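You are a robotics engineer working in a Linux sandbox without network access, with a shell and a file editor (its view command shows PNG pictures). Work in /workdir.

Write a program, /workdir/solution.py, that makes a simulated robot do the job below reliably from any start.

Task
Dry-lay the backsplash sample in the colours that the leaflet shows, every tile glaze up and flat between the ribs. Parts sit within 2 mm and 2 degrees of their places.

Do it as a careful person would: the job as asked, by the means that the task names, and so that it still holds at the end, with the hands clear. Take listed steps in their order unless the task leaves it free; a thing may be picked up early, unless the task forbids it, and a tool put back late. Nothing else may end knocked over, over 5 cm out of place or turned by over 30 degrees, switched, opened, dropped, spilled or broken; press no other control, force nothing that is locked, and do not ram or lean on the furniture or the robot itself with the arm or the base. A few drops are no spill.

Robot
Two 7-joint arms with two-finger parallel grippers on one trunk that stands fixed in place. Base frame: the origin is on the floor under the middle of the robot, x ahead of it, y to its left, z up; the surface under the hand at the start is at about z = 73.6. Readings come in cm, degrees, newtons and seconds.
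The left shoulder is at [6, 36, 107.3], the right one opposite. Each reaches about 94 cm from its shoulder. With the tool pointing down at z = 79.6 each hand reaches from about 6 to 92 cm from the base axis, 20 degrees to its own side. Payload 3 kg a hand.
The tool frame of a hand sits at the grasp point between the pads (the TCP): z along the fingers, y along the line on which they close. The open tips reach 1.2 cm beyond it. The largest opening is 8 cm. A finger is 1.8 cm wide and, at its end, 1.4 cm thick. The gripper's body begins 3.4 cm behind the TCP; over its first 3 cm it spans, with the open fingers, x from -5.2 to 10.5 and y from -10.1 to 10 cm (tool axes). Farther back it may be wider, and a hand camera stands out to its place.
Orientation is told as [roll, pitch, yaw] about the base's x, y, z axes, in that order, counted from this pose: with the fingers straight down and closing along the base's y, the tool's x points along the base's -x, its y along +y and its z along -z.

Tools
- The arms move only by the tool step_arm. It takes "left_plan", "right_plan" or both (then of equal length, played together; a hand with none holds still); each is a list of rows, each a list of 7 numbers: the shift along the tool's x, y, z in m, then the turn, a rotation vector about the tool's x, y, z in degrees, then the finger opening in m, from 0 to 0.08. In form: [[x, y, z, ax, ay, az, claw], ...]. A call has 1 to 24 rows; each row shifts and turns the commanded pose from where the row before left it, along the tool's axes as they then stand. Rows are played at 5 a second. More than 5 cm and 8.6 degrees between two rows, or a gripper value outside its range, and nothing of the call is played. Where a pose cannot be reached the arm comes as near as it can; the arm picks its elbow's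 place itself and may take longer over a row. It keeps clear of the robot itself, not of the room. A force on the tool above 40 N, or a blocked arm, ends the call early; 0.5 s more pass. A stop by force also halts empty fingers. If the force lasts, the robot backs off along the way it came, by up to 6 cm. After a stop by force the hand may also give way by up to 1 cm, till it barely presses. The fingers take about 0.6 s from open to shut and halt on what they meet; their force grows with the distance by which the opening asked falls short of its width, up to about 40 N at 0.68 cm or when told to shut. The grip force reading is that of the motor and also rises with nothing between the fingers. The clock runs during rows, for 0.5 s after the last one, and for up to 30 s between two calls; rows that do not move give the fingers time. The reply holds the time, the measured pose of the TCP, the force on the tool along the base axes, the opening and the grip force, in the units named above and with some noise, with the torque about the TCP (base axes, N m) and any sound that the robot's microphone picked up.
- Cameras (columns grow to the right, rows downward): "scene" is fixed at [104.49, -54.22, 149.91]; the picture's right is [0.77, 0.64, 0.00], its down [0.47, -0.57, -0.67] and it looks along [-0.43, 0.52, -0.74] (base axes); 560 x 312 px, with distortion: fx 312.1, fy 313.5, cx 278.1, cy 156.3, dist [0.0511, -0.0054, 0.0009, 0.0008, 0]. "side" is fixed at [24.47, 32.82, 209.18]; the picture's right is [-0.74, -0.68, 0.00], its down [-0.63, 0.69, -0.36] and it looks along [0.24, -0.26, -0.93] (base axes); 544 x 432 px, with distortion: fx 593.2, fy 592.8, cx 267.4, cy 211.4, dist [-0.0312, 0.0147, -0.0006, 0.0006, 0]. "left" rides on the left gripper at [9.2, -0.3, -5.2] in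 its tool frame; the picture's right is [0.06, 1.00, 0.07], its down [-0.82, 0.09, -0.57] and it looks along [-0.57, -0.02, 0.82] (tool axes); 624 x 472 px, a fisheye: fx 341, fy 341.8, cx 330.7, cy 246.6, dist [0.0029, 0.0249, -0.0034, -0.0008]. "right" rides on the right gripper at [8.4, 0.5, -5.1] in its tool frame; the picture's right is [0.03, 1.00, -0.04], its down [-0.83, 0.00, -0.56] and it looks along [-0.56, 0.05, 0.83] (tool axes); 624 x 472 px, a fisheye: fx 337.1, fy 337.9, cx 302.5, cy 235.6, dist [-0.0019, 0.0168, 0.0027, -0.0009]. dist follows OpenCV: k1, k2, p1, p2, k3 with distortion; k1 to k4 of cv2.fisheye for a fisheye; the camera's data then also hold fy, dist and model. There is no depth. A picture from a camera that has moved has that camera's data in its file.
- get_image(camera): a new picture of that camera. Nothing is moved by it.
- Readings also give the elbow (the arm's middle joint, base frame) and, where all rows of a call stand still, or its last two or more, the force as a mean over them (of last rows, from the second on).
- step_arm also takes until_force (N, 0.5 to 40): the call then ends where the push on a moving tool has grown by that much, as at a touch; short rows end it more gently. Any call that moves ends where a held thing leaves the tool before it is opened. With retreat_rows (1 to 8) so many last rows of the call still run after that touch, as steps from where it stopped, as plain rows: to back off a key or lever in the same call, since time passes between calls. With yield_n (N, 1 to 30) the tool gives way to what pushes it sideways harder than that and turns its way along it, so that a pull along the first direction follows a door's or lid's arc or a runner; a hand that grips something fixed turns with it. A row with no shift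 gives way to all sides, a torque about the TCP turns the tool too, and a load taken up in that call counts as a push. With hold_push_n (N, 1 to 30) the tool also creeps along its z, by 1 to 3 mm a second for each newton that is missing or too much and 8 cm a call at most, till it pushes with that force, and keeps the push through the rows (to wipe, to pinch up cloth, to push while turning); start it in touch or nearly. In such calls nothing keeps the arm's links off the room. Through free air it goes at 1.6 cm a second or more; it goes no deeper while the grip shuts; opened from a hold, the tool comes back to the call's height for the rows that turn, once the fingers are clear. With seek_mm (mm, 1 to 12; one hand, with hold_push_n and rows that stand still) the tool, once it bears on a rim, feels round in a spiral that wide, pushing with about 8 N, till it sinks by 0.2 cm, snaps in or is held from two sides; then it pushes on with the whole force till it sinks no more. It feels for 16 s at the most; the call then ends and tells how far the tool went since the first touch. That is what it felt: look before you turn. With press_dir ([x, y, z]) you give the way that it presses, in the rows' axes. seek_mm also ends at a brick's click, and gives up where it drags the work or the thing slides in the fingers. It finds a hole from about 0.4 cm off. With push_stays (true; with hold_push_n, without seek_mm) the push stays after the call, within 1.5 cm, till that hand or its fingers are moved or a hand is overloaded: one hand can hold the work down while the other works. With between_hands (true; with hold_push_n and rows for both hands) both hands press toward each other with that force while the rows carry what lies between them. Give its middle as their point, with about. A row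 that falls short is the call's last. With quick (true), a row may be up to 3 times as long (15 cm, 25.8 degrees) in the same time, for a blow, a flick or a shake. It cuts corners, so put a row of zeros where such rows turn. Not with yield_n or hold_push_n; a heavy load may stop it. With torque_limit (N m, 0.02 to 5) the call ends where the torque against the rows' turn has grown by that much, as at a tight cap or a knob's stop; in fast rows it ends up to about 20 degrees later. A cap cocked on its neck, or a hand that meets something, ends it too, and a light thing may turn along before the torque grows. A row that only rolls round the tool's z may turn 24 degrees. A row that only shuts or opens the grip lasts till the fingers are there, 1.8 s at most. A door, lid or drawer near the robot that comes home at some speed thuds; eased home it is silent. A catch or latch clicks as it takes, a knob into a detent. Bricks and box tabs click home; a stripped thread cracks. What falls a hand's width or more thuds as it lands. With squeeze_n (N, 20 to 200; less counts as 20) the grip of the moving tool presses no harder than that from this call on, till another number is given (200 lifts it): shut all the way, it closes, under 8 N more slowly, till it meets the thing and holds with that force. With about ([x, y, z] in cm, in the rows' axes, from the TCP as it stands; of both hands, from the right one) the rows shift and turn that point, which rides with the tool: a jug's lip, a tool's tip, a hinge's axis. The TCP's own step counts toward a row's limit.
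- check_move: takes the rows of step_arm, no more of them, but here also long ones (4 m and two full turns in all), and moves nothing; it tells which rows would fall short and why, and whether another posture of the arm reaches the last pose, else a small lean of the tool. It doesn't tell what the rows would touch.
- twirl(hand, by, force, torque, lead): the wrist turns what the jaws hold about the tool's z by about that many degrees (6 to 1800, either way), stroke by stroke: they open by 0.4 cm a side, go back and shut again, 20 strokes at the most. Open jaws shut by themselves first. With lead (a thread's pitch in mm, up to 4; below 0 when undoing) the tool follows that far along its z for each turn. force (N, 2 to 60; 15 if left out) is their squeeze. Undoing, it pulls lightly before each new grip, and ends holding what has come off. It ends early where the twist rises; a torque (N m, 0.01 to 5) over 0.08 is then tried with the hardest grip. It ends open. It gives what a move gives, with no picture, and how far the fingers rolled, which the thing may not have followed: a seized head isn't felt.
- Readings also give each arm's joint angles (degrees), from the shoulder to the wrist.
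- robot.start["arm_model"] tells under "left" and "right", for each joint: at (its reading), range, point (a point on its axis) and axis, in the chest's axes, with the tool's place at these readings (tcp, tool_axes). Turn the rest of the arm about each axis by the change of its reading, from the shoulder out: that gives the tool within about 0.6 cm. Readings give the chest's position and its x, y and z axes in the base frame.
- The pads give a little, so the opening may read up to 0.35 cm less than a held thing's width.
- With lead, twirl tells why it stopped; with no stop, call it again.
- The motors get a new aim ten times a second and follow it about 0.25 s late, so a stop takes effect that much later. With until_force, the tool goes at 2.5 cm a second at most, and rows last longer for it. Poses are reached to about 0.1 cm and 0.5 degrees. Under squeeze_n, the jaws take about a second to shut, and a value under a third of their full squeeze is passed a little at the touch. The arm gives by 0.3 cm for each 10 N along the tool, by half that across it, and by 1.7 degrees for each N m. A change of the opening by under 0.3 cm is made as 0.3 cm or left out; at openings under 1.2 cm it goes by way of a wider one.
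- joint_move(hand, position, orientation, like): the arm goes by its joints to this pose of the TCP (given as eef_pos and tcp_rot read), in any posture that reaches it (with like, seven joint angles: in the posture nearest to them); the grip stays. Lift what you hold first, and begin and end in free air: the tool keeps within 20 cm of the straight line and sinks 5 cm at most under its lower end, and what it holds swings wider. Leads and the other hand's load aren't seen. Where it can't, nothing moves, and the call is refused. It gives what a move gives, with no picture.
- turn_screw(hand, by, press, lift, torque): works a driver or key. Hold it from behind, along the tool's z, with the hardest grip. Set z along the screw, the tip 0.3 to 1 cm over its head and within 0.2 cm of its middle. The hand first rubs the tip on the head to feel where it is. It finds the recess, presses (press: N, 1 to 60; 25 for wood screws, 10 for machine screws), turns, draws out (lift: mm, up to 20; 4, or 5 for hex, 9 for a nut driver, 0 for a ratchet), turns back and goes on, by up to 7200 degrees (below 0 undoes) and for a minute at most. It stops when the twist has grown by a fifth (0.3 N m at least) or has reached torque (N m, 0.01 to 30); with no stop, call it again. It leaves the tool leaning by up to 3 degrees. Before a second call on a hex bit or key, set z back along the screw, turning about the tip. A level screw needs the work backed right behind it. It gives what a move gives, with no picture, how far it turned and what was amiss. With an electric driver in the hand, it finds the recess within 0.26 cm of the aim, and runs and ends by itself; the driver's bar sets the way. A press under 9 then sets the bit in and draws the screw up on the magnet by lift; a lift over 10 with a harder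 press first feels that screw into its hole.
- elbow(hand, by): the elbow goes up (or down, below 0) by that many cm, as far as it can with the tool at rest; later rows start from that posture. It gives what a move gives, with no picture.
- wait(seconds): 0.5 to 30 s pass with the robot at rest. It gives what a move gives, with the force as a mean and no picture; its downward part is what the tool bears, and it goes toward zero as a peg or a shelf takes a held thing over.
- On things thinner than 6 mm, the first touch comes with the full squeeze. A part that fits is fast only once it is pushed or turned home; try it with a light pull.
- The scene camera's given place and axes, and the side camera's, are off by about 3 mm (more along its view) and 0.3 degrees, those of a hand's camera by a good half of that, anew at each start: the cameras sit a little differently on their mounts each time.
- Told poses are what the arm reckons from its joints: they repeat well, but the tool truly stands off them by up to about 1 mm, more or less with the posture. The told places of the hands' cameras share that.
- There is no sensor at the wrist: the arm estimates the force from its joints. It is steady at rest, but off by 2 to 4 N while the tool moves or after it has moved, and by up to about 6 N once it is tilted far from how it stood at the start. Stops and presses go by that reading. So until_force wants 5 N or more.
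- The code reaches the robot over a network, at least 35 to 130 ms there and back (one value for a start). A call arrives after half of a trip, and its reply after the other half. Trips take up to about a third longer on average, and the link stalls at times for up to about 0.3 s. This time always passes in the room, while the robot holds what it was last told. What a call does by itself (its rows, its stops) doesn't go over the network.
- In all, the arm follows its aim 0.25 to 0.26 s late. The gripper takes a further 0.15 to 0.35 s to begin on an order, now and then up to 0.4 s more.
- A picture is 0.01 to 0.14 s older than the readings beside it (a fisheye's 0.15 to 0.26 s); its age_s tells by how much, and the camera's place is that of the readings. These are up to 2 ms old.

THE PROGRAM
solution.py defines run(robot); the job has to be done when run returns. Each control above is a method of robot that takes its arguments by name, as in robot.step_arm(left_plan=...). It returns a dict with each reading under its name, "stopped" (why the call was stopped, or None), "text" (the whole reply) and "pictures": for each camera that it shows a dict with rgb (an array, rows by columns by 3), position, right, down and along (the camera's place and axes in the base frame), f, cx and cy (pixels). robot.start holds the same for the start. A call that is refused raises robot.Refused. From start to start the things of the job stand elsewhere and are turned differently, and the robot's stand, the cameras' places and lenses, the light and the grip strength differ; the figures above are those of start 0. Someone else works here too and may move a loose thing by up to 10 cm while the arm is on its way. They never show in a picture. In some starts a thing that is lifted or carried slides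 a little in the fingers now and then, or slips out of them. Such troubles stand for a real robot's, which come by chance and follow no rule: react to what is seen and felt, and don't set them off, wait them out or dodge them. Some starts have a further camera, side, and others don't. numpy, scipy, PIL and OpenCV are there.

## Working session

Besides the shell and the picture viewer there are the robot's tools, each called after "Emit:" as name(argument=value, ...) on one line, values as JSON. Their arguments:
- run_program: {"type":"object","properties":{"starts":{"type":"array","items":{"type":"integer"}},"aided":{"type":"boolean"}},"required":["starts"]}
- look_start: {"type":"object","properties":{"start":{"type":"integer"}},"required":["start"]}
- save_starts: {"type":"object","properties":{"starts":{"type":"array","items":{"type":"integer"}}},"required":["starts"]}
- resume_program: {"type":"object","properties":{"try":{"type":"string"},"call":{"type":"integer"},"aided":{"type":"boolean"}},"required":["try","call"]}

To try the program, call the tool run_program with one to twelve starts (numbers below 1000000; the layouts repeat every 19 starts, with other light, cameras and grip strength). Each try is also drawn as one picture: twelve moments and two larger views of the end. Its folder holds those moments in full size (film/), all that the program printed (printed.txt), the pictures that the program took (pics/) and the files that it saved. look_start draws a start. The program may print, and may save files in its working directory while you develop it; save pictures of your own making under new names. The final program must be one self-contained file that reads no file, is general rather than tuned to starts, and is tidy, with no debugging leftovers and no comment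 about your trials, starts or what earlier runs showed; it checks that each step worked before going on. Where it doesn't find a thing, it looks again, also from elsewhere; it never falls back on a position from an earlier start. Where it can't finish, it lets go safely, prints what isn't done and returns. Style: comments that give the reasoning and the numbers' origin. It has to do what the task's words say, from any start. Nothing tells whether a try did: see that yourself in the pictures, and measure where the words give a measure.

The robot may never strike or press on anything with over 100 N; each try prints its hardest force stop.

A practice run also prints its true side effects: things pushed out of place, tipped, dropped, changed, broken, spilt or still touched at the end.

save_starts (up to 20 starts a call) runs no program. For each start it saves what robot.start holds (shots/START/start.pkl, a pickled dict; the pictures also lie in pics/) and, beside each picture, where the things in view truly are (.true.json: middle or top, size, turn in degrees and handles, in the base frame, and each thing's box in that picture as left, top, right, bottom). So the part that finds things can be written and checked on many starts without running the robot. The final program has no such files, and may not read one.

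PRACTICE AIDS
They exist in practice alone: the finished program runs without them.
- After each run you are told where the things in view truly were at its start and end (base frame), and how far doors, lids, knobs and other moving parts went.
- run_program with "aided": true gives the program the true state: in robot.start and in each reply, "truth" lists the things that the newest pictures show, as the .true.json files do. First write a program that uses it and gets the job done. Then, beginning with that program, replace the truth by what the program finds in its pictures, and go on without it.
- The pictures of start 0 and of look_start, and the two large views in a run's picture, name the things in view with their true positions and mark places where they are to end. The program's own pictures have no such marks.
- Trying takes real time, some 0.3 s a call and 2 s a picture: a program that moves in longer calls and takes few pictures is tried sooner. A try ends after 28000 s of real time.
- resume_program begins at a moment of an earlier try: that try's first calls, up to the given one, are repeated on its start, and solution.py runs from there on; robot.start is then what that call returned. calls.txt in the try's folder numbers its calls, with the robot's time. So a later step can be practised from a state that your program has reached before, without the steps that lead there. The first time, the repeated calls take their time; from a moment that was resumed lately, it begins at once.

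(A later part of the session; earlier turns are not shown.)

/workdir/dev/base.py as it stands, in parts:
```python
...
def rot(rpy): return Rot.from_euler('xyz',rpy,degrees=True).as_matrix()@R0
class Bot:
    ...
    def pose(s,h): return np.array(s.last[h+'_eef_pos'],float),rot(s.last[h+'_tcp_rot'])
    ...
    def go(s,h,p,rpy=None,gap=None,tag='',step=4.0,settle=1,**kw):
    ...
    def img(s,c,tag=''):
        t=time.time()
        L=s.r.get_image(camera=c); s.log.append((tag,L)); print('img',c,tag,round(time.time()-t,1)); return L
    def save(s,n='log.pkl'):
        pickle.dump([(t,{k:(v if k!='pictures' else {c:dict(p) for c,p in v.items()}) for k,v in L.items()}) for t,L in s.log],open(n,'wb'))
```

View /workdir/tmp/a.png

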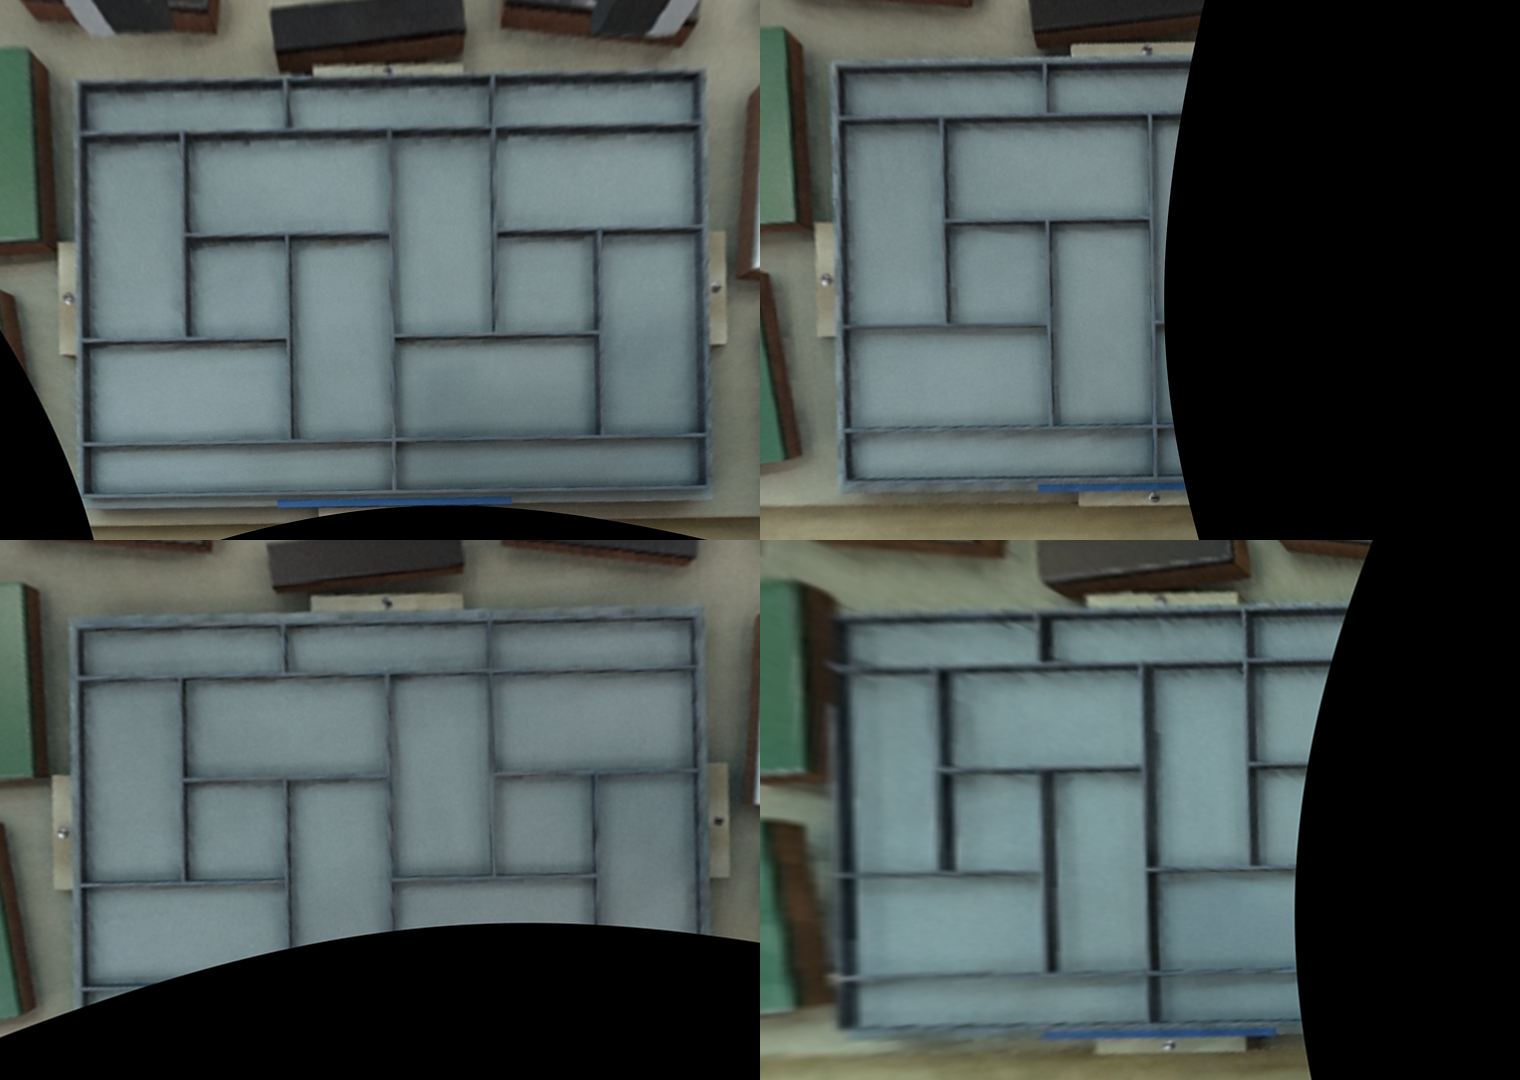

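```bash
cd /workdir; cat >> dev/base.py <<'E'
    def rel(s,h,d,w=(0,0,0),n=1,still=0,tag='',gap=None,**kw):
        if gap is not None: s.gap[h]=gap
        R=s.pose(h)[1]
        rows=[[*(R.T@np.array(d,float)/100/n),*(R.T@np.array(w,float)/n),s.gap[h]/100]]*n+[[0]*6+[s.gap[h]/100]]*still
        rows=[[float(v) for v in r] for r in rows]
        L=s.last=s.r.step_arm(**{h+'_plan':rows},**kw)
        print(tag,h,'rel',d,w,kw,'->',L['time_s'],L[h+'_eef_pos'],L[h+'_tcp_rot'],'F',L[h+'_ft_force'],L[h+'_wrist_torque'],'gap',L[h+'_finger_gap'],L[h+'_finger_force'],L['stopped'],[k for k in L if 'sound' in k])
        s.log.append((tag,L)); return L
E
cat dev/base.py > solution.py; cat >> solution.py <<'E'
def run(robot):
    b=Bot(robot); h='left'
    b.go(h,[58,10,79],[0,0,0],gap=0.0,settle=0)
    for i in range(3): b.rel(h,[0,0,0])
    for i in range(4): b.rel(h,[0.02,0,0])
    for i in range(4): b.rel(h,[-0.02,0.02,0])
    for i in range(4): b.rel(h,[0,-0.02,0],[0,0,0.1])
    for i in range(3): b.rel(h,[0,0,0],[0,0,-0.1])
    for name,xy in [('floor',(58,10)),('rib',(60.4,10)),('tile',(58,21.8)),('mat',(64,25.5))]:
        b.go(h,[*xy,78.5],[0,0,0])
        L=b.rel(h,[0,0,-3],n=20,tag=name,until_force=6)
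        if name=='floor': print(L['text'][:300])
        b.rel(h,[0,0,0],still=2)
        b.rel(h,[0,0,-0.1],still=2)
        b.rel(h,[0,0,-0.1],still=2)
        b.rel(h,[0,0,0.1],still=2)
        b.go(h,[*xy,79],[0,0,0])
    b.go(h,[58,21.8,79],[0,0,10],gap=6.0); b.img(h,'pre')
    b.go(h,[58,21.8,76.75],[0,0,10]); b.img(h,'at')
    b.rel(h,[0,0,0],gap=0,tag='shut'); b.img(h,'shut')
    b.go(h,[58,21.8,80],[0,0,10]); b.img(h,'lift')
    b.go(h,[57.75,10.05,80],[0,0,91]); b.img(h,'over')
    b.go(h,[57.75,10.05,78.8],[0,0,91]); b.img(h,'hover')
    b.rel(h,[0,0,-1.2],n=10,until_force=6); b.img(h,'in')
    b.rel(h,[0,0,0],gap=5.5,tag='open'); b.img(h,'open')
    b.go(h,[57.75,10.05,83],[0,0,91]); b.img(h,'after')
    b.save()
E
```

```text
(no output)
```

Emit:
run_program(starts=[0], aided=true)

```text
start 0: the program ran to its end; ended at 77 s after 65 calls; force stops 0; side effects: none; picture: runs/004_start0/film.png
truly, at the start (base frame, cm): black border tile middle [78.5, -11.1, 75.3], turned -96.0 degrees; black border tile middle [77.1, 1.0, 75.3], turned -83.0 degrees; black border tile middle [79.1, 14.2, 75.3], turned -95.0 degrees; green oblong tile middle [70.5, 20.6, 75.3], turned -177.0 degrees; white oblong tile middle [71.1, -28.2, 75.3], turned -177.0 degrees; yellow square tile middle [63.1, 36.2, 75.3], turned 90.0 degrees; white oblong tile middle [56.8, -30.8, 75.3], turned 173.0 degrees; green oblong tile middle [58.0, 21.8, 75.3], turned -170.0 degrees; white oblong tile middle [57.2, 30.2, 75.3], turned 175.0 degrees; green oblong tile middle [70.2, 28.9, 75.3], turned 18.0 degrees; blue square tile middle [65.1, -36.0, 75.3], turned -12.0 degrees; green oblong tile middle [57.0, -23.5, 75.3], turned -172.0 degrees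; white oblong tile middle [69.1, -21.6, 75.3], turned 176.0 degrees; red border tile middle [79.6, -28.1, 75.3], turned 95.0 degrees; red border tile middle [78.9, 30.4, 75.3], turned 91.0 degrees; ribbed backer board middle [63.1, -0.2, 75.6], turned -89.0 degrees
truly, at the end (base frame, cm): black border tile middle [78.5, -11.1, 75.3], turned -96.0 degrees; black border tile middle [77.1, 1.0, 75.3], turned -83.0 degrees; black border tile middle [79.1, 14.2, 75.3], turned -95.0 degrees; green oblong tile middle [70.5, 20.6, 75.3], turned -177.0 degrees; white oblong tile middle [71.1, -28.2, 75.3], turned -177.0 degrees; yellow square tile middle [63.1, 36.2, 75.3], turned 90.0 degrees; white oblong tile middle [56.8, -30.8, 75.3], turned 173.0 degrees; green oblong tile middle [57.8, 10.0, 76.6], turned -89.0 degrees; white oblong tile middle [57.2, 30.2, 75.3], turned 175.0 degrees; green oblong tile middle [70.2, 28.9, 75.3], turned 18.0 degrees; blue square tile middle [65.1, -36.0, 75.3], turned -12.0 degrees; green oblong tile middle [57.0, -23.5, 75.3], turned -172.0 degrees; white oblong tile middle [69.1, -21.6, 75.3], turned 176.0 degrees; red border tile middle [79.6, -28.1, 75.3], turned 95.0 degrees; red border tile middle [78.9, 30.4, 75.3], turned 91.0 degrees; ribbed backer board middle [63.1, -0.2, 75.6], turned -89.0 degrees
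until_force': 6} -> 54.5 [64.01, 25.5, 75.99] [-0.1, 0.0, 0.0] F [1.0, 1.1, -0.1] [-0.22, -0.02, 0.08] gap 0.0 31.0 stopped in row 20 (left hand): the force on the tool changed by as much as was asked; the commanded pose now lies on the row's line, as far along as the tool got []
 left rel [0, 0, 0] (0, 0, 0) {} -> 55.7 [64.01, 25.51, 75.99] [-0.1, 0.0, 0.0] F [0.9, 1.1, 0.0] [-0.2, -0.01, 0.07] gap 0.0 30.5 None []
 left rel [0, 0, -0.1] (0, 0, 0) {} -> 57.0 [64.01, 25.51, 75.99] [0.0, 0.0, 0.0] F [0.3, 1.2, 2.5] [-0.17, 0.0, 0.09] gap 0.0 31.2 None []
 left rel [0, 0, -0.1] (0, 0, 0) {} -> 58.2 [64.01, 25.51, 75.99] [0.0, 0.0, 0.0] F [-0.7, 1.2, 4.7] [-0.15, 0.02, 0.08] gap 0.0 31.2 None []
 left rel [0, 0, 0.1] (0, 0, 0) {} -> 59.5 [64.01, 25.51, 75.99] [0.0, 0.0, 0.0] F [0.2, 1.1, 2.7] [-0.16, -0.01, 0.1] gap 0.0 31.2 None []
 left [64.  25.5 79. ] [0, 0, 0] -> 60.5 [64.0, 25.48, 78.93] [-0.1, 0.0, 0.0] F [-0.1, 1.2, 0.8] gap 0.0 31.1 None [] 0.9
 left [58.  21.8 79. ] [0, 0, 10] -> 61.7 [57.95, 21.79, 78.95] [0.2, 0.0, 9.9] F [-0.8, 1.3, -0.1] gap 5.98 0.1 None [] 1.0
img left pre 0.7
 left [58.   21.8  76.75] [0, 0, 10] -> 62.9 [57.96, 21.83, 76.73] [0.2, 0.0, 9.9] F [1.4, 1.0, 0.2] gap 5.98 0.1 None [] 0.8
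img left at 0.7
shut left rel [0, 0, 0] (0, 0, 0) {} -> 64.8 [57.96, 21.84, 76.74] [0.1, 0.0, 9.9] F [1.6, 1.5, 0.3] [-0.14, 0.09, -0.08] gap 4.78 38.9 None []
img left shut 0.8
 left [58.  21.8 80. ] [0, 0, 10] -> 66.0 [58.04, 21.76, 79.98] [0.1, 0.0, 9.9] F [-0.4, 1.5, -1.3] gap 4.78 40.0 None [] 1.2
img left lift 0.9
 left [57.75 10.05 80.  ] [0, 0, 91] -> 69.2 [57.78, 10.08, 80.06] [0.0, 0.4, 91.0] F [-0.1, -0.1, -0.6] gap 4.78 39.8 None [] 3.4
img left over 0.8
 left [57.75 10.05 78.8 ] [0, 0, 91] -> 70.4 [57.76, 10.12, 78.81] [-0.2, -0.3, 91.0] F [-0.6, 0.7, -1.2] gap 4.78 39.9 None [] 0.9
img left hover 0.7
 left rel [0, 0, -1.2] (0, 0, 0) {'until_force': 6} -> 73.3 [57.77, 10.01, 77.99] [-0.1, 0.1, 90.8] F [0.8, 1.4, -1.6] [-0.19, -0.13, 0.08] gap 4.78 39.7 stopped in row 10 (left hand): the force on the tool changed by as much as was asked; the commanded pose now lies on the row's line, as far along as the tool got []
img left in 0.9
open left rel [0, 0, 0] (0, 0, 0) {} -> 75.0 [57.69, 10.08, 77.98] [-0.1, 0.1, 91.3] F [0.9, 0.1, 0.7] [-0.04, -0.02, 0.04] gap 5.49 0.1 None []
img left open 0.7
 left [57.75 10.05 83.  ] [0, 0, 91] -> 76.4 [57.74, 10.05, 83.04] [0.1, -0.2, 90.8] F [1.5, 0.1, 1.3] gap 5.49 0.1 None [] 0.7
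img left after 0.7
```

```bash
cd /workdir; head -66 runs/004_start0/printed.txt | grep -v '^left_\|^right_' | sed 's/(left hand).*//; s/None \[\]//; s/ gap.*//; s/ left//; s/{}//' | cut -c1-170;  python3 - <<'E'
import sys; sys.path.insert(0,'dev')
from cam import *
L=pickle.load(open('runs/004_start0/log.pkl','rb'))
ims=[]
for t,r in L:
    if r['pictures'] and t!='start':
        ims.append(list(r['pictures'].values())[0]['rgb'][::-1,::-1])
        print(t,[(q['centre'],q['yaw'],q['tilt'],q['foot_top_z']) for q in r['truth'] if 'green' in q['name'] and q['centre'][0]<60 and q['centre'][1]>0])
save('a.png',np.vstack([np.hstack(ims[j:j+3]) for j in range(0,9,3)]))
E
```

```text
 [58 10 79] [0, 0, 0] -> 2.0 [58.04, 10.01, 78.94] [0.1, 0.1, 0.1] F [1.6, 1.5, 0.2]
 rel [0, 0, 0] (0, 0, 0)  -> 2.9 [58.02, 10.02, 78.96] [0.0, 0.2, 0.1] F [1.0, 0.7, -0.4] [-0.23, 0.06, -0.06]
 rel [0, 0, 0] (0, 0, 0)  -> 3.7 [58.03, 10.01, 78.97] [0.0, 0.2, 0.1] F [0.7, 0.5, -0.2] [-0.22, 0.02, -0.06]
 rel [0, 0, 0] (0, 0, 0)  -> 4.5 [58.02, 10.01, 78.96] [0.0, 0.2, 0.1] F [1.0, 0.6, -0.3] [-0.22, 0.04, -0.04]
 rel [0.02, 0, 0] (0, 0, 0)  -> 5.3 [58.02, 10.01, 78.96] [0.0, 0.2, 0.1] F [0.8, 0.5, -0.5] [-0.2, 0.03, -0.05]
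 rel [0.02, 0, 0] (0, 0, 0)  -> 6.2 [58.02, 10.01, 78.96] [0.0, 0.2, 0.1] F [1.0, 0.8, -0.4] [-0.23, 0.05, -0.06]
 rel [0.02, 0, 0] (0, 0, 0)  -> 7.1 [58.06, 9.97, 78.96] [0.0, 0.2, 0.1] F [0.7, 0.6, 0.7] [-0.26, 0.07, -0.01]
 rel [0.02, 0, 0] (0, 0, 0)  -> 7.9 [58.08, 9.98, 78.98] [0.0, 0.2, 0.1] F [0.9, 0.5, 0.6] [-0.27, 0.1, -0.01]
 rel [-0.02, 0.02, 0] (0, 0, 0)  -> 8.7 [58.08, 9.98, 78.97] [0.0, 0.2, 0.1] F [0.9, 0.5, 0.8] [-0.26, 0.09, 0.0]
 rel [-0.02, 0.02, 0] (0, 0, 0)  -> 9.6 [58.08, 9.98, 78.97] [0.0, 0.2, 0.1] F [0.9, 0.3, 0.8] [-0.23, 0.1, -0.01]
 rel [-0.02, 0.02, 0] (0, 0, 0)  -> 10.4 [58.02, 10.06, 78.98] [0.0, 0.2, 0.1] F [-0.3, 2.1, 0.6] [-0.43, -0.03, -0.05]
 rel [-0.02, 0.02, 0] (0, 0, 0)  -> 11.3 [58.02, 10.05, 78.98] [0.0, 0.2, 0.1] F [-0.2, 2.2, 0.5] [-0.45, -0.02, -0.04]
 rel [0, -0.02, 0] [0, 0, 0.1]  -> 12.1 [58.02, 10.05, 78.97] [0.0, 0.2, 0.1] F [-0.3, 2.2, 0.6] [-0.44, -0.04, -0.05]
 rel [0, -0.02, 0] [0, 0, 0.1]  -> 12.9 [58.02, 10.05, 78.97] [0.0, 0.2, 0.1] F [-0.1, 2.2, 0.5] [-0.45, -0.01, -0.04]
 rel [0, -0.02, 0] [0, 0, 0.1]  -> 13.8 [58.01, 10.05, 78.97] [0.0, 0.2, 0.1] F [-0.2, 2.2, 0.6] [-0.45, -0.02, -0.02]
 rel [0, -0.02, 0] [0, 0, 0.1]  -> 14.6 [58.02, 10.05, 78.97] [0.0, 0.2, 0.1] F [0.0, 2.1, 0.7] [-0.44, -0.01, -0.03]
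 rel [0, 0, 0] [0, 0, -0.1]  -> 15.4 [58.01, 10.05, 78.97] [0.0, 0.2, 0.1] F [-0.1, 2.1, 0.5] [-0.43, -0.02, -0.04]
 rel [0, 0, 0] [0, 0, -0.1]  -> 16.3 [58.01, 10.05, 78.97] [0.0, 0.2, 0.1] F [0.1, 2.3, 0.6] [-0.45, 0.0, -0.04]
 rel [0, 0, 0] [0, 0, -0.1]  -> 17.1 [58.02, 10.05, 78.97] [0.0, 0.2, 0.1] F [-0.2, 2.3, 0.4] [-0.46, -0.03, -0.03]
 [58.  10.  78.5] [0, 0, 0] -> 18.1 [58.02, 9.93, 78.59] [0.0, -0.3, 0.1] F [1.1, 1.2, 1.6]
floor rel [0, 0, -3] (0, 0, 0) {'until_force': 6} -> 21.2 [58.01, 9.89, 77.24] [0.0, -0.2, 0.1] F [0.8, 0.6, 0.9] [-0.19, -0.04, 0.01]
time_s: 21.2
 rel [0, 0, 0] (0, 0, 0)  -> 22.5 [58.01, 9.89, 77.24] [0.0, -0.2, 0.1] F [0.8, 0.3, 0.5] [-0.17, -0.04, 0.01]
 rel [0, 0, -0.1] (0, 0, 0)  -> 24.4 [58.0, 9.88, 77.23] [0.0, -0.2, 0.1] F [-0.5, 1.2, 5.5] [-0.17, 0.02, 0.02]
 rel [0, 0, -0.1] (0, 0, 0)  -> 25.7 [58.0, 9.88, 77.23] [0.0, -0.2, 0.1] F [-1.5, 1.8, 8.1] [-0.17, 0.05, 0.01]
 rel [0, 0, 0.1] (0, 0, 0)  -> 26.9 [58.0, 9.88, 77.23] [0.0, -0.2, 0.1] F [-0.8, 1.1, 5.5] [-0.15, 0.0, 0.01]
 [58 10 79] [0, 0, 0] -> 28.7 [57.99, 10.07, 78.88] [0.0, -0.2, 0.1] F [0.1, 1.4, -0.2]
 [60.4 10.  78.5] [0, 0, 0] -> 29.7 [60.44, 9.99, 78.51] [0.0, 0.5, 0.1] F [-0.4, 0.7, -0.8]
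rib rel [0, 0, -3] (0, 0, 0) {'until_force': 6} -> 31.9 [60.45, 9.97, 77.75] [0.0, 0.4, 0.0] F [1.6, 1.0, 1.4] [-0.02, 0.06, 0.2]
 rel [0, 0, 0] (0, 0, 0)  -> 33.2 [60.46, 9.97, 77.75] [0.0, 0.4, 0.0] F [1.5, 1.0, 1.4] [-0.02, 0.05, 0.2]
 rel [0, 0, -0.1] (0, 0, 0)  -> 34.4 [60.46, 9.97, 77.75] [0.0, 0.4, 0.0] F [1.0, 1.5, 4.0] [-0.04, 0.05, 0.2]
 rel [0, 0, -0.1] (0, 0, 0)  -> 35.7 [60.46, 9.97, 77.75] [0.0, 0.3, 0.1] F [-0.1, 1.9, 6.0] [-0.01, 0.03, 0.2]
 rel [0, 0, 0.1] (0, 0, 0)  -> 36.9 [60.46, 9.97, 77.75] [0.0, 0.4, 0.0] F [1.1, 1.5, 4.1] [-0.04, 0.06, 0.19]
 [60.4 10.  79. ] [0, 0, 0] -> 37.9 [60.3, 10.0, 78.86] [0.0, -0.3, 0.0] F [1.4, 1.2, 0.9]
 [58.  21.8 78.5] [0, 0, 0] -> 39.6 [58.04, 21.86, 78.48] [-0.1, 0.2, 0.0] F [0.9, 0.8, 0.8]
tile rel [0, 0, -3] (0, 0, 0) {'until_force': 6} -> 42.6 [58.02, 21.81, 77.2] [0.0, 0.2, 0.0] F [-2.4, 1.0, 5.9] [0.0, -0.02, 0.17]
 rel [0, 0, 0] (0, 0, 0)  -> 43.8 [58.03, 21.81, 77.21] [-0.1, 0.2, 0.0] F [0.0, 0.6, 1.1] [-0.07, 0.02, 0.14]
 rel [0, 0, -0.1] (0, 0, 0)  -> 45.0 [58.03, 21.81, 77.2] [0.0, 0.2, 0.0] F [-0.4, 0.4, 3.6] [-0.02, 0.01, 0.14]
 rel [0, 0, -0.1] (0, 0, 0)  -> 46.3 [58.03, 21.81, 77.2] [0.0, 0.1, 0.0] F [-1.8, 0.8, 6.3] [0.0, 0.0, 0.13]
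 rel [0, 0, 0.1] (0, 0, 0)  -> 47.5 [58.03, 21.81, 77.2] [0.0, 0.2, 0.0] F [-0.7, 0.6, 3.9] [-0.02, 0.0, 0.15]
 [58.  21.8 79. ] [0, 0, 0] -> 48.6 [58.08, 21.78, 78.86] [-0.1, 0.0, 0.0] F [0.7, 0.4, -0.8]
 [64.  25.5 78.5] [0, 0, 0] -> 49.9 [64.0, 25.5, 78.52] [-0.1, 0.0, 0.0] F [0.8, 0.5, 0.0]
mat rel [0, 0, -3] (0, 0, 0) {'until_force': 6} -> 54.5 [64.01, 25.5, 75.99] [-0.1, 0.0, 0.0] F [1.0, 1.1, -0.1] [-0.22, -0.02, 0.08]
 rel [0, 0, 0] (0, 0, 0)  -> 55.7 [64.01, 25.51, 75.99] [-0.1, 0.0, 0.0] F [0.9, 1.1, 0.0] [-0.2, -0.01, 0.07]
 rel [0, 0, -0.1] (0, 0, 0)  -> 57.0 [64.01, 25.51, 75.99] [0.0, 0.0, 0.0] F [0.3, 1.2, 2.5] [-0.17, 0.0, 0.09]
 rel [0, 0, -0.1] (0, 0, 0)  -> 58.2 [64.01, 25.51, 75.99] [0.0, 0.0, 0.0] F [-0.7, 1.2, 4.7] [-0.15, 0.02, 0.08]
 rel [0, 0, 0.1] (0, 0, 0)  -> 59.5 [64.01, 25.51, 75.99] [0.0, 0.0, 0.0] F [0.2, 1.1, 2.7] [-0.16, -0.01, 0.1]
 [64.  25.5 79. ] [0, 0, 0] -> 60.5 [64.0, 25.48, 78.93] [-0.1, 0.0, 0.0] F [-0.1, 1.2, 0.8]
 [58.  21.8 79. ] [0, 0, 10] -> 61.7 [57.95, 21.79, 78.95] [0.2, 0.0, 9.9] F [-0.8, 1.3, -0.1]
img pre 0.7
 [58.   21.8  76.75] [0, 0, 10] -> 62.9 [57.96, 21.83, 76.73] [0.2, 0.0, 9.9] F [1.4, 1.0, 0.2]
img at 0.7
shut rel [0, 0, 0] (0, 0, 0)  -> 64.8 [57.96, 21.84, 76.74] [0.1, 0.0, 9.9] F [1.6, 1.5, 0.3] [-0.14, 0.09, -0.08]
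img shut 0.8
 [58.  21.8 80. ] [0, 0, 10] -> 66.0 [58.04, 21.76, 79.98] [0.1, 0.0, 9.9] F [-0.4, 1.5, -1.3]
img lift 0.9
 [57.75 10.05 80.  ] [0, 0, 91] -> 69.2 [57.78, 10.08, 80.06] [0.0, 0.4, 91.0] F [-0.1, -0.1, -0.6]
pre [([58.0, 21.8, 75.3], -170.0, 0, [74.8, 75.9])]
at [([58.0, 21.8, 75.3], -170.0, 0, [74.8, 75.9])]
shut [([58.0, 21.8, 75.3], -170.0, 0, [74.8, 75.9])]
lift [([58.1, 21.7, 78.6], -170.0, 0, [78.0, 79.2])]
over [([57.8, 10.1, 78.7], -89.0, 0, [78.0, 79.3])]
hover [([57.7, 10.1, 77.4], -89.0, 0, [76.8, 78.0])]
in [([57.7, 10.0, 76.6], -89.0, 0, [76.0, 77.2])]
open [([57.8, 10.0, 76.6], -89.0, 0, [76.0, 77.2])]
after [([57.8, 10.0, 76.6], -89.0, 0, [76.0, 77.2])]
```

View /workdir/tmp/a.png

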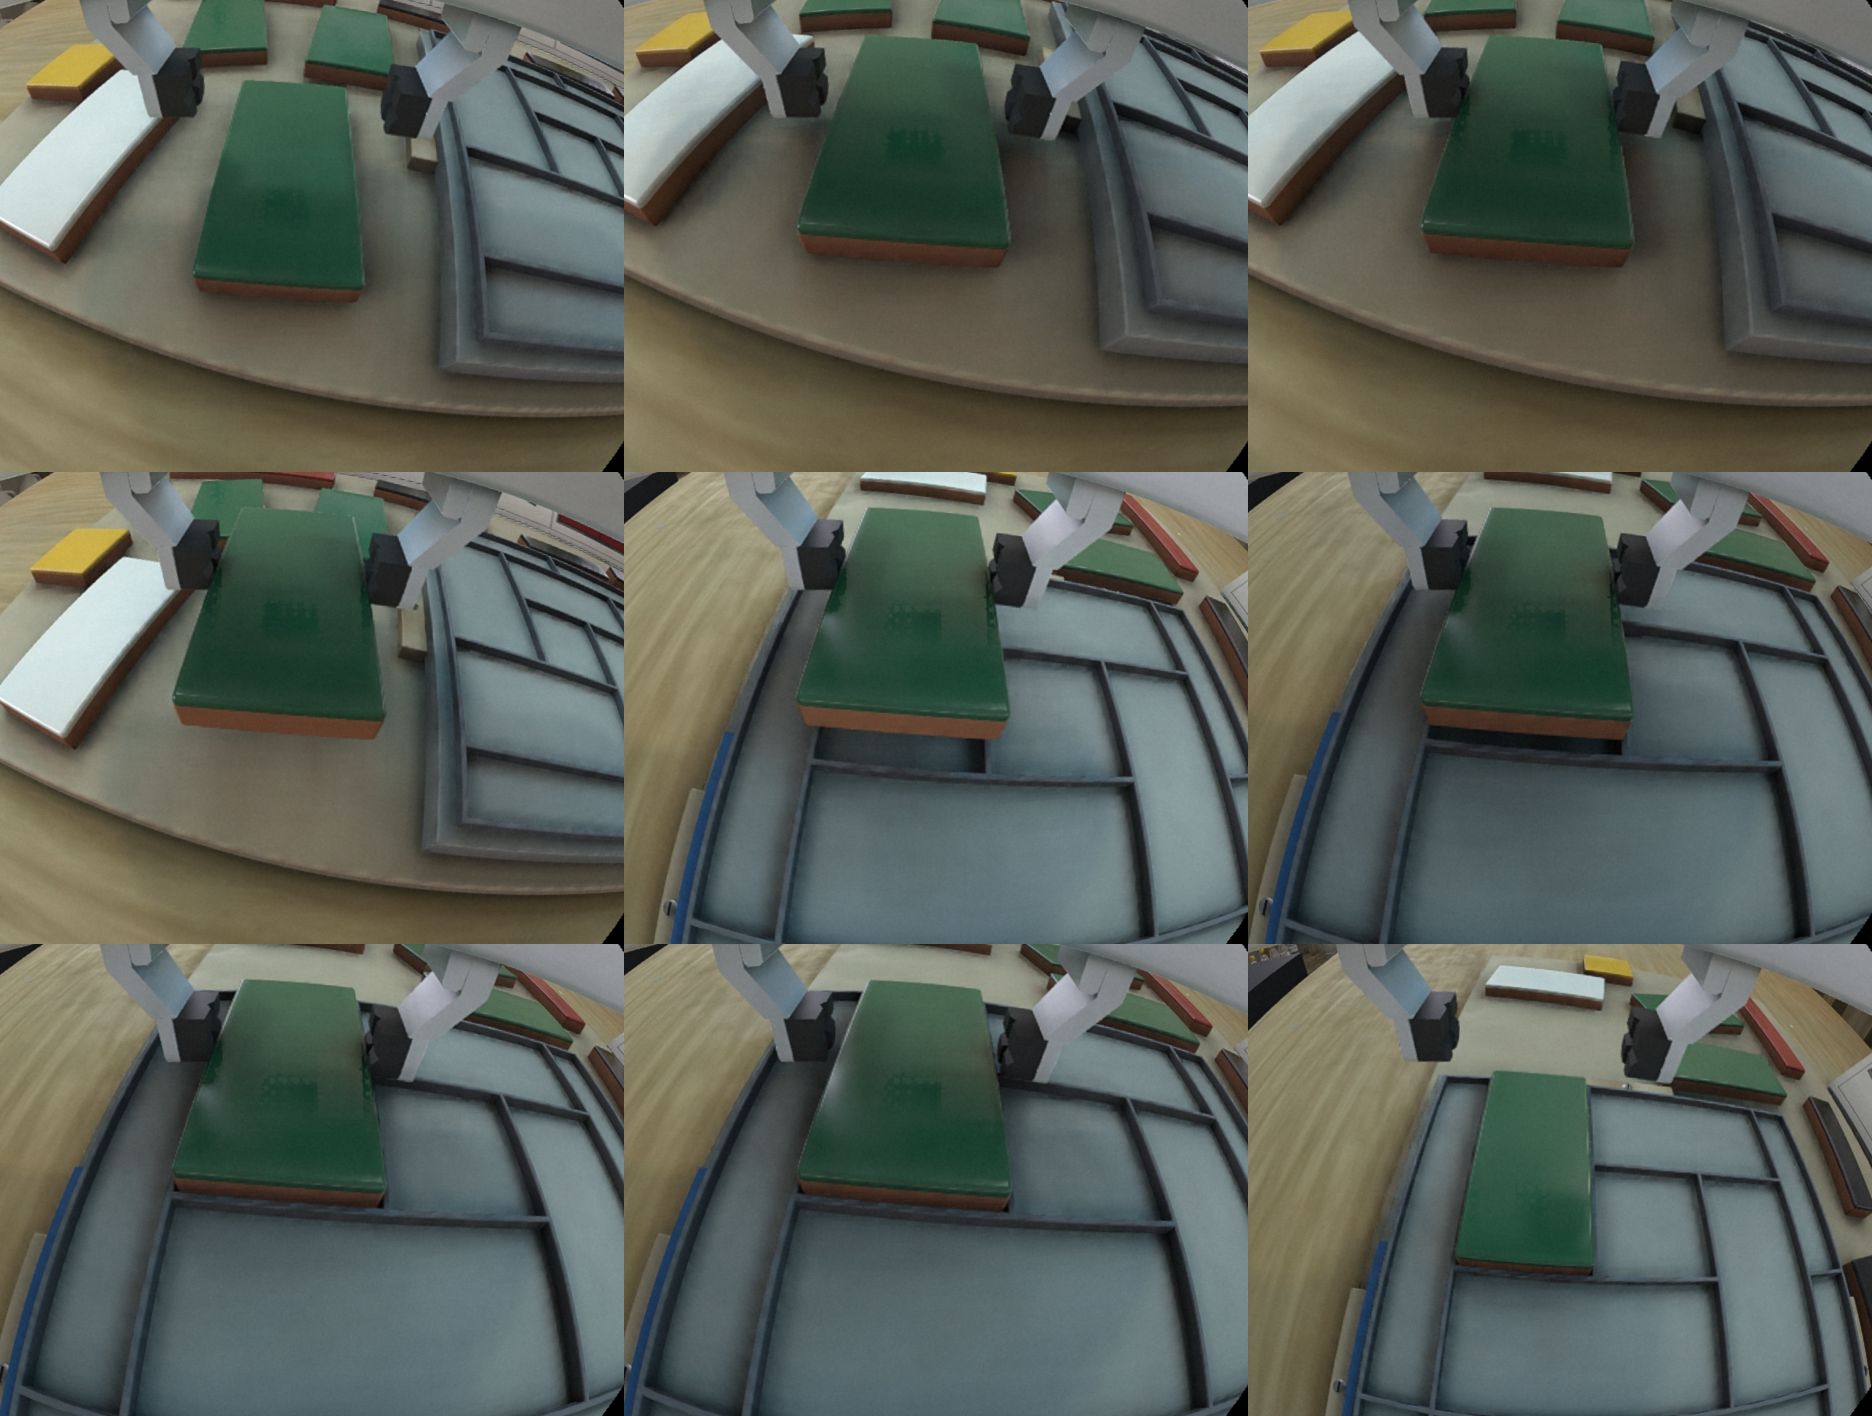

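```bash
cd /workdir; cat dev/base.py > solution.py; cat >> solution.py <<'E'
def run(robot):
    b=Bot(robot)
    rng=np.random.default_rng(0)
    for h,sg in (('left',1),('right',-1)):
        p,R=b.pose(h)
        def mv(pts,still=0):
            nonlocal p,R
            rows=[]
            for q,Rq in pts:
                rv=Rot.from_matrix(R.T@Rq).as_rotvec(degrees=True)
                n=int(max(1,np.ceil(np.linalg.norm(q-p)/4),np.ceil(np.linalg.norm(rv)/8)))
                for i in range(n):
                    Ri=R@Rot.from_rotvec(rv*i/n,degrees=True).as_matrix()
                    rows.append([float(v) for v in [*(Ri.T@(q-p)/n/100),*(rv/n),0.05]])
                p,R=q,Rq
            rows+=[[0]*6+[0.05]]*still
            for i in range(0,len(rows),24): b.last=robot.step_arm(**{h+'_plan':rows[i:i+24]})
            m,Rm=b.pose(h)
            return np.r_[(m-p)*10,Rot.from_matrix(Rm@R.T).as_rotvec(degrees=True)]
        f=lambda e:'('+' '.join('%4.1f'%v for v in e)+')'
        for k in range(12):
            q=np.array([rng.uniform(55,72),sg*rng.uniform(-5,15),82.]); Rq=rot([0,0,[0,-90*sg][k%2]+rng.uniform(-5,5)])
            out=[mv([(q+[0,0,1.5],Rq),(q,Rq)])]
            st=[0.2,0.4,0.8][k//4]
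            for j in range(1,4): out.append(mv([(q-[0,0,st*j],Rq)]))
            out.append(mv([],3))
            print(h[0],st,' '.join(f(e) for e in out))
        mv([(np.array([55,35.*sg,100]),rot([0,0,0]))])
E
```

```text
(no output)
```

Emit:
run_program(starts=[1], aided=true)

```text
start 1: the program ran to its end; ended at 161 s after 122 calls; force stops 0; side effects: none; picture: runs/005_start1/film.png
truly, at the start (base frame, cm): black border tile middle [80.2, -13.1, 75.9], turned 76.0 degrees; black border tile middle [80.3, 2.3, 75.9], turned -80.0 degrees; black border tile middle [79.2, 12.7, 75.9], turned -136.0 degrees; green oblong tile middle [59.5, -30.6, 75.9], turned 31.0 degrees; white oblong tile middle [71.2, -28.0, 75.9], turned 174.0 degrees; yellow square tile middle [64.3, 33.7, 75.9], turned -94.0 degrees; white oblong tile middle [69.7, 20.3, 75.9], turned -177.0 degrees; green oblong tile middle [72.6, -21.1, 75.9], turned -9.0 degrees; white oblong tile middle [55.9, 27.6, 75.9], turned -175.0 degrees; green oblong tile middle [59.8, -22.5, 75.9], turned 9.0 degrees; blue square tile middle [64.8, -35.6, 75.9], turned 152.0 degrees; green oblong tile middle [58.0, 19.8, 75.9], turned 4.0 degrees; white oblong tile middle [68.3, 26.9, 75.9], turned -175.0 degrees; red border tile middle [80.5, -29.7, 75.9], turned 82.0 degrees; red border tile middle [77.9, 29.7, 75.9], turned 93.0 degrees; ribbed backer board middle [63.5, -0.8, 76.2], turned -87.0 degrees
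truly, at the end (base frame, cm): black border tile middle [80.2, -13.1, 75.9], turned 76.0 degrees; black border tile middle [80.3, 2.3, 75.9], turned -80.0 degrees; black border tile middle [79.2, 12.7, 75.9], turned -136.0 degrees; green oblong tile middle [59.5, -30.6, 75.9], turned 31.0 degrees; white oblong tile middle [71.2, -28.0, 75.9], turned 174.0 degrees; yellow square tile middle [64.3, 33.7, 75.9], turned -94.0 degrees; white oblong tile middle [69.7, 20.3, 75.9], turned -177.0 degrees; green oblong tile middle [72.6, -21.1, 75.9], turned -9.0 degrees; white oblong tile middle [55.9, 27.6, 75.9], turned -175.0 degrees; green oblong tile middle [59.8, -22.5, 75.9], turned 9.0 degrees; blue square tile middle [64.8, -35.6, 75.9], turned 152.0 degrees; green oblong tile middle [58.0, 19.8, 75.9], turned 4.0 degrees; white oblong tile middle [68.3, 26.9, 75.9], turned -175.0 degrees; red border tile middle [80.5, -29.7, 75.9], turned 82.0 degrees; red border tile middle [77.9, 29.7, 75.9], turned 93.0 degrees; orange crew t-shirt middle [65.6, -57.5, 78.6], its own corners (two of the hem, then the upper outer ends) [[56.3, -58.8, 74.5], [66.6, -55.6, 74.4], [58.2, -70.8, 75.4], [58.5, -51.9, 74.3]], the middle of its top edge [76.8, -60.1, 74.7], 12% lying open
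0.0  0.1)
l 0.8 ( 0.7 -0.0  1.9 -0.1 -0.2 -0.0) ( 0.9 -0.2  2.6 -0.1 -0.2  0.2) ( 0.7  0.1  2.4 -0.1 -0.2  0.2) ( 1.0  0.1  2.4 -0.1 -0.2  0.2) ( 0.8  0.3  1.9 -0.1 -0.2  0.2)
l 0.8 ( 1.0 -0.3  1.4  0.2 -0.1  0.0) ( 0.3 -0.2  1.5  0.2 -0.1 -0.1) ( 0.1 -0.2  1.1  0.2 -0.0 -0.1) ( 0.4 -0.6  2.1  0.2 -0.0 -0.1) ( 0.5  0.4  0.9  0.2 -0.0 -0.1)
l 0.8 ( 0.6  0.3  1.9 -0.1 -0.1 -0.2) ( 0.7  0.1  2.4 -0.1 -0.1 -0.1) ( 1.0  0.5  1.5 -0.0 -0.1 -0.1) ( 0.5 -0.8  2.3 -0.0 -0.1 -0.1) ( 0.4 -0.6  1.9 -0.0 -0.1 -0.1)
r 0.2 ( 0.6  0.6  0.3  0.1  0.2 -0.2) ( 0.4 -0.5  0.2  0.1  0.2 -0.2) ( 0.3 -0.3  0.0  0.1  0.2 -0.2) ( 0.1  0.4  0.4  0.1  0.2 -0.2) ( 0.2  0.4  0.6  0.1  0.2 -0.2)
r 0.2 (-0.1  0.2  0.4  0.0  0.0  0.2) (-0.1 -0.1 -0.2 -0.0 -0.1  0.1) (-0.4  0.0 -0.2  0.0  0.0  0.1) (-0.0  0.2  0.8 -0.0 -0.1  0.1) (-0.0  0.2  0.8 -0.0 -0.1  0.1)
r 0.2 ( 0.1 -0.0  0.0  0.1  0.1 -0.1) ( 0.1 -0.1 -0.7  0.1  0.2 -0.0) ( 0.3 -0.0 -0.2  0.1  0.1 -0.0) ( 0.1 -0.4 -0.3  0.1  0.2 -0.0) ( 0.1 -0.4 -0.1  0.1  0.2 -0.0)
r 0.2 ( 0.8  0.6  0.5  0.1  0.2  0.1) ( 0.4  0.2 -0.6 -0.0  0.2 -0.0) ( 0.4  0.3 -0.6 -0.0  0.2 -0.0) ( 0.3  0.2 -1.0 -0.0  0.2 -0.0) ( 0.4  0.2 -0.7 -0.0  0.2 -0.0)
r 0.4 ( 0.3  0.4 -1.5 -0.1  0.1 -0.1) ( 0.3  0.3 -1.8 -0.1  0.2  0.0) ( 0.6  0.4 -0.9 -0.1  0.1  0.0) ( 0.2 -0.6 -1.4 -0.1  0.2  0.0) ( 0.2 -0.6 -1.3 -0.1  0.2  0.0)
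r 0.4 ( 0.3 -0.1 -1.2 -0.2 -0.2  0.2) ( 0.6 -0.0 -0.5 -0.2 -0.2  0.1) ( 0.5 -0.2 -1.1 -0.2 -0.2  0.1) ( 0.6 -0.2 -0.8 -0.2 -0.2  0.1) ( 0.5 -0.3 -0.9 -0.2 -0.2  0.1)
r 0.4 ( 0.1  0.2 -0.5 -0.2 -0.2 -0.1) ( 0.4  0.7 -0.3 -0.1 -0.2 -0.0) ( 0.2  0.7 -0.5 -0.1 -0.2 -0.0) ( 0.1  0.5 -0.9 -0.1 -0.2 -0.0) ( 0.1  0.5 -0.6 -0.1 -0.2 -0.0)
r 0.4 ( 0.1 -0.3 -0.1  0.2  0.1 -0.0) ( 0.3 -0.3 -0.1  0.3  0.1 -0.1) ( 0.2 -0.1  0.3  0.3  0.1 -0.1) ( 0.3 -0.3  0.2  0.3  0.1 -0.1) ( 0.2 -0.3  0.1  0.3  0.1 -0.1)
r 0.8 ( 0.3  0.4  1.6  0.1 -0.3 -0.0) ( 0.5  0.0  1.1 -0.0 -0.1 -0.0) (-0.2  0.5  0.6 -0.0 -0.1 -0.0) ( 0.2  0.4  1.2 -0.0 -0.1 -0.0) ( 0.2  0.4  0.9 -0.0 -0.1 -0.0)
r 0.8 ( 0.1  0.6  1.7 -0.2 -0.0 -0.0) ( 0.2  0.0  1.4 -0.2 -0.0 -0.1) ( 0.0  0.4  1.5 -0.2 -0.0 -0.1) ( 0.2  0.3  1.0 -0.2 -0.0 -0.1) ( 0.2  0.2  1.0 -0.2 -0.0 -0.1)
r 0.8 (-0.4  1.0  1.7  0.1 -0.0 -0.2) ( 0.3  0.5  2.0  0.1 -0.0 -0.1) ( 0.2 -0.3  1.9  0.1 -0.0 -0.1) (-0.2  0.4  1.8  0.1 -0.0 -0.1) (-0.0  0.3  1.8  0.1 -0.0 -0.1)
r 0.8 (-0.3  0.2  2.6  0.0 -0.2  0.0) (-0.4  0.4  2.2  0.0 -0.1 -0.1) (-0.3  0.2  2.4  0.0 -0.2 -0.1) (-0.2  0.4  2.5  0.0 -0.1 -0.1) (-0.2  0.4  2.6  0.0 -0.1 -0.1)
```

```bash
cd /workdir; cat $(ls -d runs/*_start1 | tail -1)/printed.txt | head -14
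```

```text
l 0.2 (-0.3 -0.1 -0.3 -0.1  0.0  0.2) (-0.3 -0.1 -0.1 -0.1 -0.1  0.2) (-0.1 -0.2 -0.2 -0.1 -0.1  0.2) (-0.4 -0.1  0.0 -0.1 -0.1  0.2) (-0.3 -0.1  0.2 -0.1 -0.1  0.2)
l 0.2 ( 0.1 -0.6  0.3 -0.2 -0.1 -0.0) (-0.2 -0.5 -0.1 -0.2 -0.1  0.1) ( 0.1 -0.2 -0.1 -0.2 -0.1  0.1) (-0.1 -0.4 -0.4 -0.2 -0.1  0.1) (-0.1 -0.5 -0.3 -0.2 -0.1  0.1)
l 0.2 ( 0.4 -0.2 -0.3 -0.1  0.1  0.3) ( 0.1  0.1 -0.8 -0.1  0.1  0.2) ( 0.5 -0.1  0.2 -0.1  0.1  0.2) ( 0.3  0.0 -0.3 -0.1  0.1  0.2) ( 0.3  0.1 -0.1 -0.1  0.1  0.2)
l 0.2 ( 0.7 -0.4 -0.6 -0.3  0.0 -0.1) ( 0.4 -0.4 -1.1 -0.2  0.0 -0.0) ( 0.3 -0.5 -1.2 -0.2  0.0 -0.0) ( 0.3 -0.5 -1.0 -0.2  0.0  0.1) ( 0.3 -0.5 -0.9 -0.2  0.0  0.1)
l 0.4 ( 0.1 -0.6 -1.1  0.0 -0.1  0.1) ( 0.5  0.2 -0.8 -0.2 -0.0  0.0) ( 0.7  0.3 -1.4 -0.2 -0.0 -0.1) ( 0.5  0.1 -1.0 -0.2 -0.1 -0.1) ( 0.4  0.2 -1.3 -0.2 -0.0 -0.1)
l 0.4 ( 0.7 -0.8 -0.2  0.1 -0.2 -0.0) ( 0.7 -0.8 -1.0  0.2 -0.1  0.1) ( 0.8 -1.0 -0.1  0.2 -0.1  0.1) ( 0.6 -0.7 -0.5  0.2 -0.1  0.1) ( 0.6 -0.8 -0.5  0.2 -0.1  0.1)
l 0.4 ( 0.8 -0.6  0.7 -0.2  0.1 -0.1) ( 0.7 -0.4 -0.1 -0.2  0.1 -0.2) ( 0.7 -0.5 -0.6 -0.2  0.1 -0.2) ( 0.6 -0.7  0.1 -0.2  0.1 -0.2) ( 0.5 -0.5 -0.1 -0.2  0.1 -0.2)
l 0.4 ( 0.8 -0.7  0.8  0.1  0.1 -0.1) ( 0.9 -0.8  0.5  0.1  0.1  0.0) ( 1.0 -0.5  0.2  0.1  0.1  0.0) ( 0.9 -0.5  0.2  0.1  0.1  0.0) ( 0.9 -0.6  0.3  0.1  0.1  0.0)
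l 0.8 ( 0.8 -0.1  1.0 -0.1 -0.0  0.2) ( 0.9 -0.1  0.8 -0.1 -0.0  0.1) ( 0.9  0.3  1.4 -0.2 -0.0  0.1) ( 1.3 -0.1  1.3 -0.1 -0.0  0.1) ( 1.2 -0.0  1.2 -0.1 -0.0  0.1)
l 0.8 ( 0.7 -0.0  1.9 -0.1 -0.2 -0.0) ( 0.9 -0.2  2.6 -0.1 -0.2  0.2) ( 0.7  0.1  2.4 -0.1 -0.2  0.2) ( 1.0  0.1  2.4 -0.1 -0.2  0.2) ( 0.8  0.3  1.9 -0.1 -0.2  0.2)
l 0.8 ( 1.0 -0.3  1.4  0.2 -0.1  0.0) ( 0.3 -0.2  1.5  0.2 -0.1 -0.1) ( 0.1 -0.2  1.1  0.2 -0.0 -0.1) ( 0.4 -0.6  2.1  0.2 -0.0 -0.1) ( 0.5  0.4  0.9  0.2 -0.0 -0.1)
l 0.8 ( 0.6  0.3  1.9 -0.1 -0.1 -0.2) ( 0.7  0.1  2.4 -0.1 -0.1 -0.1) ( 1.0  0.5  1.5 -0.0 -0.1 -0.1) ( 0.5 -0.8  2.3 -0.0 -0.1 -0.1) ( 0.4 -0.6  1.9 -0.0 -0.1 -0.1)
r 0.2 ( 0.6  0.6  0.3  0.1  0.2 -0.2) ( 0.4 -0.5  0.2  0.1  0.2 -0.2) ( 0.3 -0.3  0.0  0.1  0.2 -0.2) ( 0.1  0.4  0.4  0.1  0.2 -0.2) ( 0.2  0.4  0.6  0.1  0.2 -0.2)
r 0.2 (-0.1  0.2  0.4  0.0  0.0  0.2) (-0.1 -0.1 -0.2 -0.0 -0.1  0.1) (-0.4  0.0 -0.2  0.0  0.0  0.1) (-0.0  0.2  0.8 -0.0 -0.1  0.1) (-0.0  0.2  0.8 -0.0 -0.1  0.1)
```

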